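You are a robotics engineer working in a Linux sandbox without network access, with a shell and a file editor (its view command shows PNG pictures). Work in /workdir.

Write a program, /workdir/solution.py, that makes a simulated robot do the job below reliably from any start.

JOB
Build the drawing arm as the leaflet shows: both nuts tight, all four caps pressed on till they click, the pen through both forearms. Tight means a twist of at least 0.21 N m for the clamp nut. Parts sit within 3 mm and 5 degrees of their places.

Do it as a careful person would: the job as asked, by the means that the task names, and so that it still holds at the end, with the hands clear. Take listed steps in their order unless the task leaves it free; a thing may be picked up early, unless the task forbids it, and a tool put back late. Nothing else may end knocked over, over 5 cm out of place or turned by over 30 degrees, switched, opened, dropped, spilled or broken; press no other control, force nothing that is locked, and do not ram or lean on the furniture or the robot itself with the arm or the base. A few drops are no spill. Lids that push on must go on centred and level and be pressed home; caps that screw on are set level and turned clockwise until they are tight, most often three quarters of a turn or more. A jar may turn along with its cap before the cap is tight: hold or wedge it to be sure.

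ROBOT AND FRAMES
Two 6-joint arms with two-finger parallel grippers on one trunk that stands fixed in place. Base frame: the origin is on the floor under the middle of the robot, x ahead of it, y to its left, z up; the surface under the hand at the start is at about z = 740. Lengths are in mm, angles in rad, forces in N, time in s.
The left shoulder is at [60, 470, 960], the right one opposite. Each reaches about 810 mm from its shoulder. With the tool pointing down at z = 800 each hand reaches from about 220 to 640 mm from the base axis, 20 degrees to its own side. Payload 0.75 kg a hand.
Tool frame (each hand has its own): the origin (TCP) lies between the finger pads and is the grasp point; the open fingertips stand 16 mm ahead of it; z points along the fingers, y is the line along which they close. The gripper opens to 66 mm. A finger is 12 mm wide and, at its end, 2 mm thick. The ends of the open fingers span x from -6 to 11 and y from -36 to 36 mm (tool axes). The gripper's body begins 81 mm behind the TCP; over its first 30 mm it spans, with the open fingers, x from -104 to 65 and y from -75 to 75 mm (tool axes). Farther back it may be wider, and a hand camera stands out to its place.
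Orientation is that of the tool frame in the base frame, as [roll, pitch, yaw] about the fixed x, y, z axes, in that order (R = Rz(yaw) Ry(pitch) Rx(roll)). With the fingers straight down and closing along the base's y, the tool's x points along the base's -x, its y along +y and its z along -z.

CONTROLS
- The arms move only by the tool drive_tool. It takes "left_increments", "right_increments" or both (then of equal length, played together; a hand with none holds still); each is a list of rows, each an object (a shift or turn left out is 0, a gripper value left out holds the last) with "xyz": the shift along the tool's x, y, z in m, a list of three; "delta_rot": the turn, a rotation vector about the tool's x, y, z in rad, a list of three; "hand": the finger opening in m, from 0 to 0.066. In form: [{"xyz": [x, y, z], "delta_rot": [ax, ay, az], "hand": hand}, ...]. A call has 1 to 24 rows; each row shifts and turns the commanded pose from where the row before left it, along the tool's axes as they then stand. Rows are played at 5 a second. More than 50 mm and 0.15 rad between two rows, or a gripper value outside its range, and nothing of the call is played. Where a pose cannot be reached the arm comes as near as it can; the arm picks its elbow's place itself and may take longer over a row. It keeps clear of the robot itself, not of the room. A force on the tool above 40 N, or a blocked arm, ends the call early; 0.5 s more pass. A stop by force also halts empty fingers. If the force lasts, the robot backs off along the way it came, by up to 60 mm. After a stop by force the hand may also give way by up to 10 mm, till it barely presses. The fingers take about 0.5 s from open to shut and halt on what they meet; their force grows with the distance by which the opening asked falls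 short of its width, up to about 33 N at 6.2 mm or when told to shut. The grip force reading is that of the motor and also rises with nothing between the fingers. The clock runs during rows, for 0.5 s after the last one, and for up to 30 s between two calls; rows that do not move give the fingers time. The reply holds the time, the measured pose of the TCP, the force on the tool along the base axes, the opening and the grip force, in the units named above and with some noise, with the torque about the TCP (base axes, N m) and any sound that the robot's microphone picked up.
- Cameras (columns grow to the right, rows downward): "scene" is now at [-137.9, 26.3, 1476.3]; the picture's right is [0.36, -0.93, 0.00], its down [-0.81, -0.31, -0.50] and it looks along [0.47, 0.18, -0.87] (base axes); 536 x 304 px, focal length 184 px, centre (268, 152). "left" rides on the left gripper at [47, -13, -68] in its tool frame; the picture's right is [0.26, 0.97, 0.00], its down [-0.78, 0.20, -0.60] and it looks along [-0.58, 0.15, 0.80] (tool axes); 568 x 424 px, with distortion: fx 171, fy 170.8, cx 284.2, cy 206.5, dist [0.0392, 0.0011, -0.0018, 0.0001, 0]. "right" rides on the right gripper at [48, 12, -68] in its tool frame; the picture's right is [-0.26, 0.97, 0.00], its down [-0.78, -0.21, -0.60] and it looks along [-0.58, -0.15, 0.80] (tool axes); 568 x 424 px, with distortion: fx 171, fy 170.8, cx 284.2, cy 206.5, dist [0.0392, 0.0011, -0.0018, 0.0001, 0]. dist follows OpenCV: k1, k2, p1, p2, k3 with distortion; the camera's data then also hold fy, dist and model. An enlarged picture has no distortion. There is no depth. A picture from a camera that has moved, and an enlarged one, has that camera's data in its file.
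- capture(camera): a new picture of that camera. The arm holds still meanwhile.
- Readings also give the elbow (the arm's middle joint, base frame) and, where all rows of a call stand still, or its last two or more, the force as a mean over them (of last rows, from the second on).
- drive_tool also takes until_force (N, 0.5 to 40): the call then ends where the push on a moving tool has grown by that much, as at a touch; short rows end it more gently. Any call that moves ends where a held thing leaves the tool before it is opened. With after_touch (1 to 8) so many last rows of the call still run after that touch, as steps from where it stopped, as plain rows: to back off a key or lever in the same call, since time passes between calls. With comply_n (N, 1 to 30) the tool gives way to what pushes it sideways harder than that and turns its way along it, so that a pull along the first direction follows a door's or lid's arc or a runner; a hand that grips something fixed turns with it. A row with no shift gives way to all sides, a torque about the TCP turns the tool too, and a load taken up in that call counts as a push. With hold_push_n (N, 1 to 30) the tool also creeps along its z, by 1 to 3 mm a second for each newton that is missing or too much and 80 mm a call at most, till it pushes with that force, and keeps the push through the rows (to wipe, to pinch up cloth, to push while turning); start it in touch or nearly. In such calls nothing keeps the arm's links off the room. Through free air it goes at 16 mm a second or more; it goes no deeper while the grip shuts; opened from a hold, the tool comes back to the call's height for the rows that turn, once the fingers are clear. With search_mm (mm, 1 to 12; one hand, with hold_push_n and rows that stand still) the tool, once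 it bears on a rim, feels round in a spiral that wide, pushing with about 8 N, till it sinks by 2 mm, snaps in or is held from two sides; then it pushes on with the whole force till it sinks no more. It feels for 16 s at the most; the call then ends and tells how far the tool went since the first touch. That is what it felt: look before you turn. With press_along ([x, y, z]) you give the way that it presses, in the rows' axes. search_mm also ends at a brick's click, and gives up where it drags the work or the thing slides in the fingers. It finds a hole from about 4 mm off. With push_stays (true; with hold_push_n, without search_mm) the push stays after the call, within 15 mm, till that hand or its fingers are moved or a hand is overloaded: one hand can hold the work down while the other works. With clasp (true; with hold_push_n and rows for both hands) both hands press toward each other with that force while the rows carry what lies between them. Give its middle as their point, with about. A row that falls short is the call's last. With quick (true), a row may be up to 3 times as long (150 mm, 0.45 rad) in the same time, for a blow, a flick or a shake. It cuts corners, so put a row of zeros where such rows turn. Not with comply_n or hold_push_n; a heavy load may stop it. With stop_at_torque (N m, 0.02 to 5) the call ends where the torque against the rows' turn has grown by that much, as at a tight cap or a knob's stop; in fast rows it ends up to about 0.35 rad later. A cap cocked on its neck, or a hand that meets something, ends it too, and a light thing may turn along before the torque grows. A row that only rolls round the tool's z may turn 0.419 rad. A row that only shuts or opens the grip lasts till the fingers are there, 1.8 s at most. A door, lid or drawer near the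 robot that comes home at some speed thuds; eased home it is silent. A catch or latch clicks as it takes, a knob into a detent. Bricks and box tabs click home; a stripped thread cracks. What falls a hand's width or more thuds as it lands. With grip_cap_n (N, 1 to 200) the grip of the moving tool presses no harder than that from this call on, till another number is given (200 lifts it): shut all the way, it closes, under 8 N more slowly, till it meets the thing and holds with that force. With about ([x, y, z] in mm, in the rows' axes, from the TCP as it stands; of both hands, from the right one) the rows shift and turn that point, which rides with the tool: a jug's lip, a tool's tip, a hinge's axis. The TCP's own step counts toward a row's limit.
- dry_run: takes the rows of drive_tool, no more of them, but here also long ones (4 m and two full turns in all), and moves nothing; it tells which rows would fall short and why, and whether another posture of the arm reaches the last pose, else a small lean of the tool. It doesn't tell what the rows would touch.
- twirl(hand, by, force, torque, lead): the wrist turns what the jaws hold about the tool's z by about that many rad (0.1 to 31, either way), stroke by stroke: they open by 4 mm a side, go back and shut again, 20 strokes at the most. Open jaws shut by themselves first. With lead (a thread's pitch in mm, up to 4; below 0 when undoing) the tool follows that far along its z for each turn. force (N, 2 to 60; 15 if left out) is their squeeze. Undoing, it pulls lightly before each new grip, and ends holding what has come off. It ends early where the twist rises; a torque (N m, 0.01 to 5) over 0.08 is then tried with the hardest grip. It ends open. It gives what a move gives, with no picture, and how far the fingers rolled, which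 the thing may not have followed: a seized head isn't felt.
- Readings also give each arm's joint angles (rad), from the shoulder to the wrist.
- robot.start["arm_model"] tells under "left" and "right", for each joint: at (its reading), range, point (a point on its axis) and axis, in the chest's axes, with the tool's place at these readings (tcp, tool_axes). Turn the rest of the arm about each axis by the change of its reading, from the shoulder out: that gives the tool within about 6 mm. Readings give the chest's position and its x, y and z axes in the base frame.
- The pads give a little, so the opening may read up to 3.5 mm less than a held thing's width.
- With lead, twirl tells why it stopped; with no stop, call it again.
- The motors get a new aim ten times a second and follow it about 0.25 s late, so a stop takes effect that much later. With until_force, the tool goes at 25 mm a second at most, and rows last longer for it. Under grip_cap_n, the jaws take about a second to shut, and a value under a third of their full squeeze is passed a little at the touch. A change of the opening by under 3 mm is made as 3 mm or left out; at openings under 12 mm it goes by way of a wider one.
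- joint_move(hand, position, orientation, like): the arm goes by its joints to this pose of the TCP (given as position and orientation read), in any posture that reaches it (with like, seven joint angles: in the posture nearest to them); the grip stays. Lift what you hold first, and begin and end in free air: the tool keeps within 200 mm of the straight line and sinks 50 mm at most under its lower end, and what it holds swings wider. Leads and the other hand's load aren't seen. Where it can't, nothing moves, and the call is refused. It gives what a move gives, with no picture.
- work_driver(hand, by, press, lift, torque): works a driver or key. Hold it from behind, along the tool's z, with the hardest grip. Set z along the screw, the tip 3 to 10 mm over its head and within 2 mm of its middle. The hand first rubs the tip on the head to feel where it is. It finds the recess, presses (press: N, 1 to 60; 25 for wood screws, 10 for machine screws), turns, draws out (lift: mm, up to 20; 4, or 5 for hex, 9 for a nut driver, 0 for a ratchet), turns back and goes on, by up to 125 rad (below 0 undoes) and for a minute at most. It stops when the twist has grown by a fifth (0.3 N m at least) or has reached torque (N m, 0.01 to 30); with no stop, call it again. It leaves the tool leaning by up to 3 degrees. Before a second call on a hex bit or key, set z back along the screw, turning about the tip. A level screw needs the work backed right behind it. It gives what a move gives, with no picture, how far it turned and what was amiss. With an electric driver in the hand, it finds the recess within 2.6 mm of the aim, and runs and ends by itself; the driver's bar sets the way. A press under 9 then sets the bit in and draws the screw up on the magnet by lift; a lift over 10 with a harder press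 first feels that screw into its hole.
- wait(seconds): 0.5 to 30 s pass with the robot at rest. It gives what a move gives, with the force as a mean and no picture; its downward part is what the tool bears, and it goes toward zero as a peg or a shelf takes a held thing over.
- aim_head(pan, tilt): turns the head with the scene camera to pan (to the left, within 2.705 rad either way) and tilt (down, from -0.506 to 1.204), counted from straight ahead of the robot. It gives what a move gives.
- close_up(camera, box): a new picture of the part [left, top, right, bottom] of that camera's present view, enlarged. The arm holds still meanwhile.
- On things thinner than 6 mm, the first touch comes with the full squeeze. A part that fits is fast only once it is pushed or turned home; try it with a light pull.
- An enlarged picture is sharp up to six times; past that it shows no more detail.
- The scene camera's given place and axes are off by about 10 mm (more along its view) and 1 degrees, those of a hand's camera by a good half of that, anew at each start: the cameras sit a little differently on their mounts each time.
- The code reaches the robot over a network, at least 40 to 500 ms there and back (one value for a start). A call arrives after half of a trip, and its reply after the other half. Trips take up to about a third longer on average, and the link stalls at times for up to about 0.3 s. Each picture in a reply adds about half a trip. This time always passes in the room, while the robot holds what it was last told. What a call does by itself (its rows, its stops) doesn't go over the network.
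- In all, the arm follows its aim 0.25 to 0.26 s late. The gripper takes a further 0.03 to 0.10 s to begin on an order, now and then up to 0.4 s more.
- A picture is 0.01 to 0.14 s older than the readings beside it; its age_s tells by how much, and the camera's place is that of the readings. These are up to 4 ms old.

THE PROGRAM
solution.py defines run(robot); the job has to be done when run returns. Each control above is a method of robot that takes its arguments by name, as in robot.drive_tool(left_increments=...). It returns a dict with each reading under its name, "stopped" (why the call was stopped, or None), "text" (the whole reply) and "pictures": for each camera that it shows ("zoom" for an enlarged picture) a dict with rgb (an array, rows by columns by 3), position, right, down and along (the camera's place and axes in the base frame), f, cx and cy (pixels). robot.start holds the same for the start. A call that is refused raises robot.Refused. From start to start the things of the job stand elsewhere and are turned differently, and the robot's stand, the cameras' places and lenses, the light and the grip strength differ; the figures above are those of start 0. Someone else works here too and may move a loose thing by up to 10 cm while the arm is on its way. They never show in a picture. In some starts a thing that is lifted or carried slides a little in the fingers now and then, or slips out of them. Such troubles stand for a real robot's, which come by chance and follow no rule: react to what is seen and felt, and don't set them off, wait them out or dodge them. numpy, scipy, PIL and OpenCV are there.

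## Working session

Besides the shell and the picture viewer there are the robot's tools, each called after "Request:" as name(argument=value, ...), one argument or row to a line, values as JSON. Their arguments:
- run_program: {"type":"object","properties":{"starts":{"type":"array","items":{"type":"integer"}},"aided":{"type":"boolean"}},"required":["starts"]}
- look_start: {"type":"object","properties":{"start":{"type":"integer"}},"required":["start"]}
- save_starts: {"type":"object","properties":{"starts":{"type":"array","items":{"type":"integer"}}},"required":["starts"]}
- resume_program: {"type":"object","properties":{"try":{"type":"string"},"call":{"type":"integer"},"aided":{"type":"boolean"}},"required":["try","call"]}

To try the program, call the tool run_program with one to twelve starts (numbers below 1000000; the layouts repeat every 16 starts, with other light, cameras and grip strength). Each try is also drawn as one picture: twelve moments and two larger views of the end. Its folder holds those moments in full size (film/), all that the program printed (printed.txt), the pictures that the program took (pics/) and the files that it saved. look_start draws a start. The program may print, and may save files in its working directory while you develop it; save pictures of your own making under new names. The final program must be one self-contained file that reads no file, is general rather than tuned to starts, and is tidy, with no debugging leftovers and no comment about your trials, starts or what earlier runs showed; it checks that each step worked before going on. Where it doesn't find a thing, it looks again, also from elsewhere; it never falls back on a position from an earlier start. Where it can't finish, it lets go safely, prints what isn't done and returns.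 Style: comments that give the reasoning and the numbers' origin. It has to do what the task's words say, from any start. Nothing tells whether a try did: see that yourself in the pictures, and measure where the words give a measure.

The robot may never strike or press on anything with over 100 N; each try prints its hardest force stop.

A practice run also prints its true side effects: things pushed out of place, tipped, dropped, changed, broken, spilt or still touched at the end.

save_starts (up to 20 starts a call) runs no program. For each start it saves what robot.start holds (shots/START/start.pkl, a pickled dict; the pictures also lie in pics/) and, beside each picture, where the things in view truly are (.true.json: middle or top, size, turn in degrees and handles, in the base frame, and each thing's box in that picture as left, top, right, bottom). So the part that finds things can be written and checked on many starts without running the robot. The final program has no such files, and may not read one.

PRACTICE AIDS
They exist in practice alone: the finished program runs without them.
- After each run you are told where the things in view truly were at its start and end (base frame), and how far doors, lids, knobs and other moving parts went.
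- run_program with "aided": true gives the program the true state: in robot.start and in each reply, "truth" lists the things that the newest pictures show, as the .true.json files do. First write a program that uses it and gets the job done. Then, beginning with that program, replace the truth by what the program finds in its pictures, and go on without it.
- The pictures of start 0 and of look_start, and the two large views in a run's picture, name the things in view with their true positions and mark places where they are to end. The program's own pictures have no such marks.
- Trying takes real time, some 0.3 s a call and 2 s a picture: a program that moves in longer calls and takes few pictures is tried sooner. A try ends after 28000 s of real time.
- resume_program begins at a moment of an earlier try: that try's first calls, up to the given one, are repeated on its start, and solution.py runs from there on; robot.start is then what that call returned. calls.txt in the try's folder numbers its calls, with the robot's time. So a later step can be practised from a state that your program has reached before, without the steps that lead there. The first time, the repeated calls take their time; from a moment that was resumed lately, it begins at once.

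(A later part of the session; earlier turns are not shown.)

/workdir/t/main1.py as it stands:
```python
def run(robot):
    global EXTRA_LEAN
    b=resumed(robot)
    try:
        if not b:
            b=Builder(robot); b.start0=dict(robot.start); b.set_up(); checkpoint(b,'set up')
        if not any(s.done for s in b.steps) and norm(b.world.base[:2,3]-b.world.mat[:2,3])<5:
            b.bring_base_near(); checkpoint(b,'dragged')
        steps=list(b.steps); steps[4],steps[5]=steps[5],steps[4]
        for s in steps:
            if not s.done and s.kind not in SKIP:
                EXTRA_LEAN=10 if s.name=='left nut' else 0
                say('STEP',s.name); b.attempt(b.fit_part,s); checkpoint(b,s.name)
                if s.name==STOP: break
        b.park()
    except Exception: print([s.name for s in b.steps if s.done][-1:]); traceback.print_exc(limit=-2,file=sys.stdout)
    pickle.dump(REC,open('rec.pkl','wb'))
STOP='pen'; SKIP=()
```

```bash
cd /workdir && ls && wc -l src/*.py t/dbg.py t/main1.py
```

```text
an1.py
an10.py
an11.py
an12.py
an13.py
an14.py
an15.py
an16.py
an17.py
an18.py
an19.py
an2.py
an20.py
an3.py
an4.py
an5.py
an6.py
an7.py
an8.py
an9.py
ba0.py
build.py
dev.py
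last.sh
lg.sh
lib0.py
lib1.py
m_base.py
m_parts.py
mont.py
old_chain.py
pics
plot.py
rec.pkl
runs
shots
solution.py
src
start0
t
tri.py
v
   240 src/a_geom.py
   180 src/b_vision.py
   176 src/c_kit.py
   285 src/d_arm.py
    56 src/e_calibrate.py
   172 src/f_world.py
   166 src/g_plan.py
   255 src/h_work.py
   326 src/i_build.py
    62 t/dbg.py
    18 t/main1.py
  1936 total
```

```bash
cd /workdir && cat src/a_geom.py src/b_vision.py
```

```text
import collections
import functools
import itertools
import math

import cv2
import numpy as np
from scipy.optimize import least_squares
from scipy.spatial.transform import Rotation

# ----------------------------------------------------------------------------------------------
# Poses: 4 x 4 matrices, lengths in mm.
# ----------------------------------------------------------------------------------------------

X, Y, Z = np.eye(3)
inv = np.linalg.inv
rad = np.radians


def norm(v):
    return float(np.linalg.norm(v))


def score_of(found):
    return found[0]


def unit(v):
    return v / np.maximum(np.linalg.norm(v, axis=-1, keepdims=True), 1e-12)


def wrap(angle, period=2 * np.pi):
    return (angle + period / 2) % period - period / 2


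def frame(place=(0, 0, 0), axes=np.eye(3)):
    pose = np.eye(4)
    pose[:3, :3], pose[:3, 3] = axes, place
    return pose


def shift(x=0.0, y=0.0, z=0.0):
    return frame((x, y, z))


def turn(vector):
    return frame(axes=cv2.Rodrigues(np.asarray(vector, float))[0])


def flat(x, y, z, yaw=0.0):
    """The pose of something that stands level."""
    return shift(x, y, z) @ turn(Z * yaw)


def at(pose, points):
    return np.asarray(points, float) @ pose[:3, :3].T + pose[:3, 3]


def yaw_of(pose):
    return float(np.arctan2(pose[1, 0] - pose[0, 1], pose[0, 0] + pose[1, 1]))


def tilt_of(pose):
    return float(np.arccos(np.clip(pose[2, 2], -1, 1)))


def twist(pose):
    """A pose as six numbers: its shift and its rotation vector."""
    return np.r_[pose[:3, 3], Rotation.from_matrix(pose[:3, :3]).as_rotvec()]


def untwist(six):
    return frame(six[:3], Rotation.from_rotvec(six[3:]).as_matrix())


def gap(a, b):
    """The shift and the turn, both in the outer axes, that lead from pose a to pose b."""
    return np.r_[b[:3, 3] - a[:3, 3], Rotation.from_matrix(b[:3, :3] @ a[:3, :3].T).as_rotvec()]


def moved(pose, six):
    """The pose after a shift and a turn about its own origin, both given in the outer axes."""
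    return frame(pose[:3, 3] + six[:3], turn(six[3:])[:3, :3] @ pose[:3, :3])


def cross(a, b):
    return np.array([a[1] * b[2] - a[2] * b[1], a[2] * b[0] - a[0] * b[2], a[0] * b[1] - a[1] * b[0]])


def angle_about(axis, a, b):
    """The turn about an axis that brings a as near to b as it can."""
    return math.atan2(axis @ cross(a, b), a @ b - (a @ axis) * (b @ axis))


def swing(a, b):
    """The shortest turn that takes direction a to direction b."""
    axis = np.cross(a, b)
    return turn(unit(axis) * np.arctan2(norm(axis), a @ b))


# ----------------------------------------------------------------------------------------------
# Shapes: solids that hide things, and edges that a camera can see.
# ----------------------------------------------------------------------------------------------

class Shape:
    """A rigid thing made of convex blocks and upright cylinders, in its own frame."""

    def __init__(self, spacing=1.5):
        self.spacing = spacing
        self.blocks, self.cylinders = [], []
        # One row a sample: point, tangent, the normals of the two faces that meet there, rounding.
        self.edges = np.zeros((0, 13))
        self.pieces = []  # the corners of each solid

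    def corners(self):
        return np.vstack(self.pieces)

    def _add(self, points, *rest):
        n = len(points)
        columns = [np.broadcast_to(c, (n, 3)) for c in rest[:3]] + [np.full((n, 1), rest[3])]
        self.edges = np.vstack([self.edges, np.hstack([points] + columns)])

    def line(self, a, b, face1, face2, rounding=0.0):
        a, b = np.asarray(a, float), np.asarray(b, float)
        n = max(2, int(round(norm(b - a) / self.spacing)))
        steps = (np.arange(n)[:, None] + 0.5) / n
        self._add(a + steps * (b - a), unit(b - a), face1, face2, rounding)
        return self

    def rim(self, x, y, z, radius, up=1, hole=False, rounding=0.0):
        n = max(20, int(2 * np.pi * radius / self.spacing))
        angle = np.arange(n) * 2 * np.pi / n
        out = np.c_[np.cos(angle), np.sin(angle), 0 * angle]
        self._add([x, y, z] + radius * out, np.cross(Z, out), up * Z, -out if hole else out, rounding)
        return self

    def box(self, xs, ys, zs, rounding=0.0, pose=np.eye(4), solid=True):
        limits = np.sort(np.array([xs, ys, zs], float), axis=1)
        axes = pose[:3, :3].T
        for k in range(3):
            i, j = (k + 1) % 3, (k + 2) % 3
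            for si in (0, 1):
                for sj in (0, 1):
                    ends = np.zeros((2, 3))
                    ends[:, k] = limits[k] + [rounding, -rounding]
                    ends[:, i], ends[:, j] = limits[i, si], limits[j, sj]
                    self.line(*at(pose, ends), axes[i] * (2 * si - 1), axes[j] * (2 * sj - 1), rounding)
        corners = at(pose, np.array(np.meshgrid(*limits)).reshape(3, -1).T)
        if solid:
            normals = np.vstack([axes, -axes])
            self.blocks.append((normals, (corners @ normals.T).max(0)))
            self.pieces.append(corners)
        return self

    def taper(self, foot, head):
        """A convex solid between two polygons with as many corners each."""
        corners, n = np.vstack([foot, head]).astype(float), len(foot)
        faces = [list(range(n)), list(range(n, 2 * n))] + [[k, (k + 1) % n, n + (k + 1) % n, n + k] for k in range(n)]
        normals = np.array([np.linalg.svd(corners[f] - corners[f].mean(0))[2][2] for f in faces])
        normals *= np.sign(((np.array([corners[f].mean(0) for f in faces]) - corners.mean(0)) * normals).sum(1))[:, None]
        for i, j in itertools.combinations(range(n + 2), 2):
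            shared = sorted(set(faces[i]) & set(faces[j]))
            if len(shared) == 2:
                self.line(*corners[shared], normals[i], normals[j])
        self.blocks.append((normals, (corners @ normals.T).max(0)))
        self.pieces.append(corners)
        return self

    def cylinder(self, x, y, radius, z0, z1, rounding=0.0):
        self.cylinders.append((x, y, radius, z0, z1))
        angle = np.arange(12) * np.pi / 6
        ring = np.c_[x + radius * np.cos(angle), y + radius * np.sin(angle)]
        self.pieces.append(np.vstack([np.c_[ring, np.full(12, z)] for z in (z0, z1)]))
        return self.rim(x, y, z0, radius, -1, rounding=rounding).rim(x, y, z1, radius, rounding=rounding)

    def join(self, other, edges=True):
        self.blocks += other.blocks
        self.cylinders += other.cylinders
        self.pieces += other.pieces
        self.edges = np.vstack([self.edges, other.edges]) if edges else self.edges
        return self

    def holds(self, points, margin):
        """Whether any of the points lies in this shape, grown by the margin."""
        for normals, offsets in self.blocks:
            if (points @ normals.T < offsets + margin).all(1).any():
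                return True
        for x, y, radius, z0, z1 in self.cylinders:
            if ((np.hypot(points[:, 0] - x, points[:, 1] - y) < radius + margin)
                    & (points[:, 2] > z0 - margin) & (points[:, 2] < z1 + margin)).any():
                return True
        return False

    def hides(self, points, eye, margin):
        """Which points this shape, grown by the margin, hides from the eye (all in its frame)."""
        way = eye - points
        hidden = np.zeros(len(points), bool)
        with np.errstate(divide='ignore', invalid='ignore'):
            for normals, offsets in self.blocks:
                rate = way @ normals.T + 1e-12
                t = (offsets + margin - points @ normals.T) / rate
                hidden |= np.where(rate < 0, t, 0).max(1).clip(0) < np.where(rate > 0, t, 1).min(1).clip(None, 1)
            for x, y, radius, z0, z1 in self.cylinders:
                off = points[:, :2] - [x, y]
                a, b = (way[:, :2] ** 2).sum(1) + 1e-12, (off * way[:, :2]).sum(1)
                root = np.sqrt(b * b - a * ((off ** 2).sum(1) - (radius + margin) ** 2))
                ends = np.sort((np.array([z0 - margin, z1 + margin]) - points[:, 2:]) / (way[:, 2:] + 1e-12))
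                hidden |= (np.maximum((-b - root) / a, ends[:, 0]).clip(0)
                           < np.minimum((-b + root) / a, ends[:, 1]).clip(None, 1))
        return hidden

    def seen_edges(self, eye):
        """The edge samples that face the eye: points, tangents, and whether each is on the outline."""
        point, tangent, face1, face2 = np.split(self.edges[:, :12], 4, axis=1)
        rounding = self.edges[:, 12:]
        sight = unit(eye - point)
        front1, front2 = (face1 * sight).sum(1) > 0.03, (face2 * sight).sum(1) > 0.03
        outline = front1 ^ front2
        middle = unit(face1 + face2)
        across = unit(np.cross(tangent, sight))
        flip = np.where((across * middle).sum(1, keepdims=True) < 0, -1, 1)
        # A rounded edge shows where the line of sight grazes it, or else at its middle.
        point = point - rounding * (face1 + face2 - np.where(outline[:, None], across * flip, middle))
        keep = front1 | front2
        points, tangents, outlines = [point[keep]], [(tangent * flip)[keep]], [outline[keep]]
        for x, y, radius, z0, z1 in self.cylinders:
            off = eye[:2] - [x, y]
            n = int((z1 - z0) / self.spacing)
            if norm(off) > radius and n > 1:
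                for side in (1, -1):
                    angle = np.arctan2(off[1], off[0]) + side * np.arccos(radius / norm(off))
                    height = z0 + (np.arange(n) + 0.5) / n * (z1 - z0)
                    points.append(np.c_[np.full((n, 2), [x, y] + radius * np.array([np.cos(angle), np.sin(angle)])),
                                        height])
                    tangents.append(np.tile(side * Z, (n, 1)))
                    outlines.append(np.ones(n, bool))
        point, tangent, outline = np.vstack(points), np.vstack(tangents), np.concatenate(outlines)
        keep = ~self.hides(point, eye, -0.45)
        return point[keep], tangent[keep], outline[keep]
# ----------------------------------------------------------------------------------------------
# Pictures, and fitting shapes to the edges in them.
# ----------------------------------------------------------------------------------------------

class View:
    """One enlarged (so undistorted) picture with its camera's pose."""

    def __init__(self, picture, gain=1.0):
        self.rgb, self.gain = picture['rgb'], gain
        self.f, self.centre = picture['f'], np.array([picture['cx'], picture['cy']])
        self.size = np.array(self.rgb.shape[1::-1])
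        self.pose = camera_pose(picture)
        self.smooth = cv2.GaussianBlur(self.rgb.astype(np.float32), (0, 0), 0.8)
        self.blockers = []  # (shape, pose, margin) of what rides with the camera
        self.responses = {}

    def pixels(self, points):
        """Pixel places of points given in the camera's frame."""
        return self.centre + self.f * points[..., :2] / np.maximum(points[..., 2:], 1.0)

    def project(self, points):
        return self.pixels(at(inv(self.pose), points))

    def on_level(self, pixel, height):
        """Where the rays through these pixels meet a level plane."""
        pixel = np.asarray(pixel, float)
        way = np.concatenate([(pixel - self.centre) / self.f, np.ones_like(pixel[..., :1])], -1) @ self.pose[:3, :3].T
        return self.pose[:3, 3] + way * (height - self.pose[2, 3]) / way[..., 2:]

    def inside(self, pixel, margin=3):
        return ((pixel > margin) & (pixel < self.size - 1 - margin)).all(-1)

    def sample(self, pixel, image=None):
        pixel = pixel.astype(np.float32)
        return cv2.remap(self.smooth if image is None else image, pixel[..., 0], pixel[..., 1],
                         cv2.INTER_LINEAR, borderMode=cv2.BORDER_REPLICATE)

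    def hsv(self):
        return cv2.cvtColor((self.smooth * self.gain / 255).astype(np.float32), cv2.COLOR_RGB2HSV)

    def painted(self, *paints):
        """Which pixels show one of these paints."""
        if paints not in self.responses:
            hue, saturation, value = np.moveaxis(self.hsv, 2, 0)
            self.responses[paints] = np.any([((hue - h0) % 360 <= h1 - h0) & (saturation >= s0) & (saturation <= s1)
                                             & (value >= v0) & (value <= v1)
                                             for h0, h1, s0, s1, v0, v1 in paints], 0).astype(np.uint8)
        return self.responses[paints]


def camera_pose(picture):
    axes = np.array([picture['right'], picture['down'], picture['along']]).T
    return frame(picture['position'], Rotation.from_matrix(axes).as_matrix())


def edge_samples(view, shape, pose, blockers=()):
    """Visible edge samples: points in the shape's frame, pixels, outward pixel normals, outline flags."""
    to_camera = inv(view.pose) @ pose
    point, tangent, outline = shape.seen_edges(inv(to_camera)[:3, 3])
    seen = at(to_camera, point)
    pixel = view.pixels(seen)
    along = view.pixels(at(to_camera, point + 0.1 * tangent)) - pixel
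    # An edge that points nearly at the camera is too short in the picture to be measured.
    keep = view.inside(pixel) & (seen[:, 2] > 10) & (np.linalg.norm(along, axis=1) > 0.025 * view.f / seen[:, 2])
    for other, other_pose, margin in [*view.blockers, *blockers]:
        index = np.flatnonzero(keep)
        keep[index] = ~other.hides(at(inv(other_pose) @ pose, point[index]),
                                   at(inv(other_pose), view.pose[:3, 3]), margin)
    normal = unit(along[:, ::-1] * [-1, 1])
    return point[keep], pixel[keep], normal[keep], outline[keep]


def edge_candidates(view, pixel, normal, reach):
    """The four clearest colour steps along each normal: their offsets (px) and strengths (0 to 1)."""
    offsets = np.arange(-reach - 2, reach + 3, 1.0)
    line = pixel[:, None] + offsets[:, None] * normal[:, None]
    side = normal[:, None, ::-1] * [1, -1]
    colour = sum(view.sample(line + k * side) for k in (-1.5, 0, 1.5)) / 3
    step = np.linalg.norm(colour[:, 2:] - colour[:, :-2], axis=2)
    # Steps in a dark place are smaller, so they are measured against the brightness there.
    contrast = step / (colour[:, 1:-1].mean(2) + 40)
    a, b, c = step[:, :-2], step[:, 1:-1], step[:, 2:]
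    peak = (b > a) & (b >= c)
    strength = np.where(peak, contrast[:, 1:-1], 0)
    place = offsets[2:-2] + 0.5 * (a - c) / np.minimum(a - 2 * b + c, -1e-6)
    best = np.argsort(-strength, axis=1)[:, :4]
    strength = np.take_along_axis(strength, best, 1)
    return np.take_along_axis(place, best, 1), np.clip((strength - 0.03) / 0.15, 0, 1)


def fit(sights, pose, spread, reaches=(8, 4, 3), prior=None):
    """Refines the pose of a rigid group so that its edges lie on the pictures' edges.

    sights: (view, shape, the shape's pose in the group, blockers) for each shape and picture.
    spread: the doubt of the prior pose along and about the group's axes (mm, rad).
    Returns the pose, the share of the edge samples that found an edge within about a pixel, and
    the information (inverse covariance) of the pose in the group's axes.
    """
    prior = pose if prior is None else prior
    stiffness = np.diag(1 / np.square(np.maximum(spread, 1e-5)))
    share, hessian = 0.0, stiffness
    for reach in reaches:
        matches = []
        for view, shape, offset, blockers in sights:
            point, pixel, normal, _ = edge_samples(view, shape, pose @ offset, blockers)
            if len(point):
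                matches.append((view, at(offset, point), pixel, normal) + edge_candidates(view, pixel, normal, reach))
        if not matches:
            return pose, 0.0, stiffness
        for width in np.geomspace(max(reach / 2, 1.0), max(reach / 5, 0.6), 5):
            hessian, gradient = stiffness.copy(), stiffness @ twist(inv(pose) @ prior)
            hits = []
            for view, point, pixel, normal, place, strength in matches:
                to_camera = inv(view.pose) @ pose
                seen = at(to_camera, point)
                miss = place - ((view.pixels(seen) - pixel) * normal).sum(1, keepdims=True)
                weight = strength * np.exp(-0.5 * (miss / width) ** 2)
                hits.append(((strength > 0.05) & (np.abs(miss) < 1.3)).any(1))
                weight /= weight.sum(1, keepdims=True) + 0.15
                slope = np.c_[normal, -(normal * seen[:, :2]).sum(1) / seen[:, 2]] * view.f / seen[:, 2:]
                slope = slope @ to_camera[:3, :3]
                jacobian = np.c_[slope, np.cross(point, slope)]
                # Neighbouring samples share their errors, so each counts as if good to 2 px only.
                hessian += jacobian.T @ (jacobian * weight.sum(1, keepdims=True)) / (2 * max(width, 1)) ** 2
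                gradient += jacobian.T @ (weight * miss).sum(1) / (2 * max(width, 1)) ** 2
            pose = pose @ untwist(np.linalg.solve(hessian, gradient))
            share = float(np.concatenate(hits).mean())
    return pose, share, hessian


def edge_maps(view, step):
    """For eight directions, how clear an edge of that direction lies at or next to each pixel (0 to 1)."""
    if step not in view.responses:
        small = cv2.resize(view.smooth, None, fx=1 / step, fy=1 / step, interpolation=cv2.INTER_AREA)
        across, down = (cv2.Sobel(small, -1, *order) / 4 for order in ((1, 0), (0, 1)))
        maps = []
        for angle in np.arange(8) * np.pi / 8:
            c, s = math.cos(angle), math.sin(angle)
            response = np.linalg.norm(c * across + s * down, axis=2) - np.linalg.norm(c * down - s * across, axis=2)
            response = cv2.dilate(np.clip(response / (small.mean(2) + 40) / 0.2, 0, 1), np.ones((3, 3)))
            maps.append(np.pad(cv2.GaussianBlur(response, (0, 0), 1.2), 64))
        view.responses[step] = maps
    return view.responses[step]


def slide(view, shape, pose, reach, blockers=(), level=True):
    """Shifts a shape across the picture, by up to reach mm, to where it lies best on edges: (score, pose).

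    It keeps its height, or with level false its distance from the camera.
    """
    _, pixel, normal, _ = edge_samples(view, shape, pose, blockers)
    if len(pixel) < 10:
        return 0.0, pose
    depth = at(inv(view.pose) @ pose, shape.corners.mean(0))[2]
    step = 1 if np.ptp(pixel, axis=0).max() < 60 else 2
    n = int(np.clip(reach * view.f / depth / step, 1, 60))
    maps, every = edge_maps(view, step), len(pixel) // 300 + 1
    sector = np.round(np.arctan2(normal[:, 1], normal[:, 0]) * 8 / np.pi).astype(int) % 8
    corner = np.round((pixel + 0.5) / step - 0.5).astype(int) + 64 - n
    score = np.mean([maps[k][v:v + 2 * n + 1, u:u + 2 * n + 1] for k, (u, v) in zip(sector[::every], corner[::every])], 0)
    v, u = np.unravel_index(score.argmax(), score.shape)
    move = view.pose[:3, :2] @ [u - n, v - n] * step * depth / view.f
    sight = unit(at(pose, shape.corners.mean(0)) + move - view.pose[:3, 3])
    if level and sight[2] < -0.2:
        move -= sight * move[2] / sight[2]
    return float(score.max()), frame(move) @ pose


def stitch(pictures):
    """One picture from enlarged ones that a camera took without moving."""
    f = min(picture['f'] for picture in pictures)
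    spans = np.array([(np.array([[0, 0], p['rgb'].shape[1::-1]]) - [p['cx'], p['cy']]) * f / p['f'] for p in pictures])
    centre, size = -spans[:, 0].min(0), (spans[:, 1].max(0) - spans[:, 0].min(0)).astype(int)
    rgb = np.zeros((size[1], size[0], 3), np.uint8)
    for p in pictures:
        scale = f / p['f']
        warp = np.c_[scale * np.eye(2), centre - scale * np.array([p['cx'], p['cy']])]
        cv2.warpAffine(p['rgb'], warp, tuple(size), rgb, borderMode=cv2.BORDER_TRANSPARENT)
    return {**pictures[0], 'rgb': rgb, 'f': f, 'cx': centre[0], 'cy': centre[1]}
```

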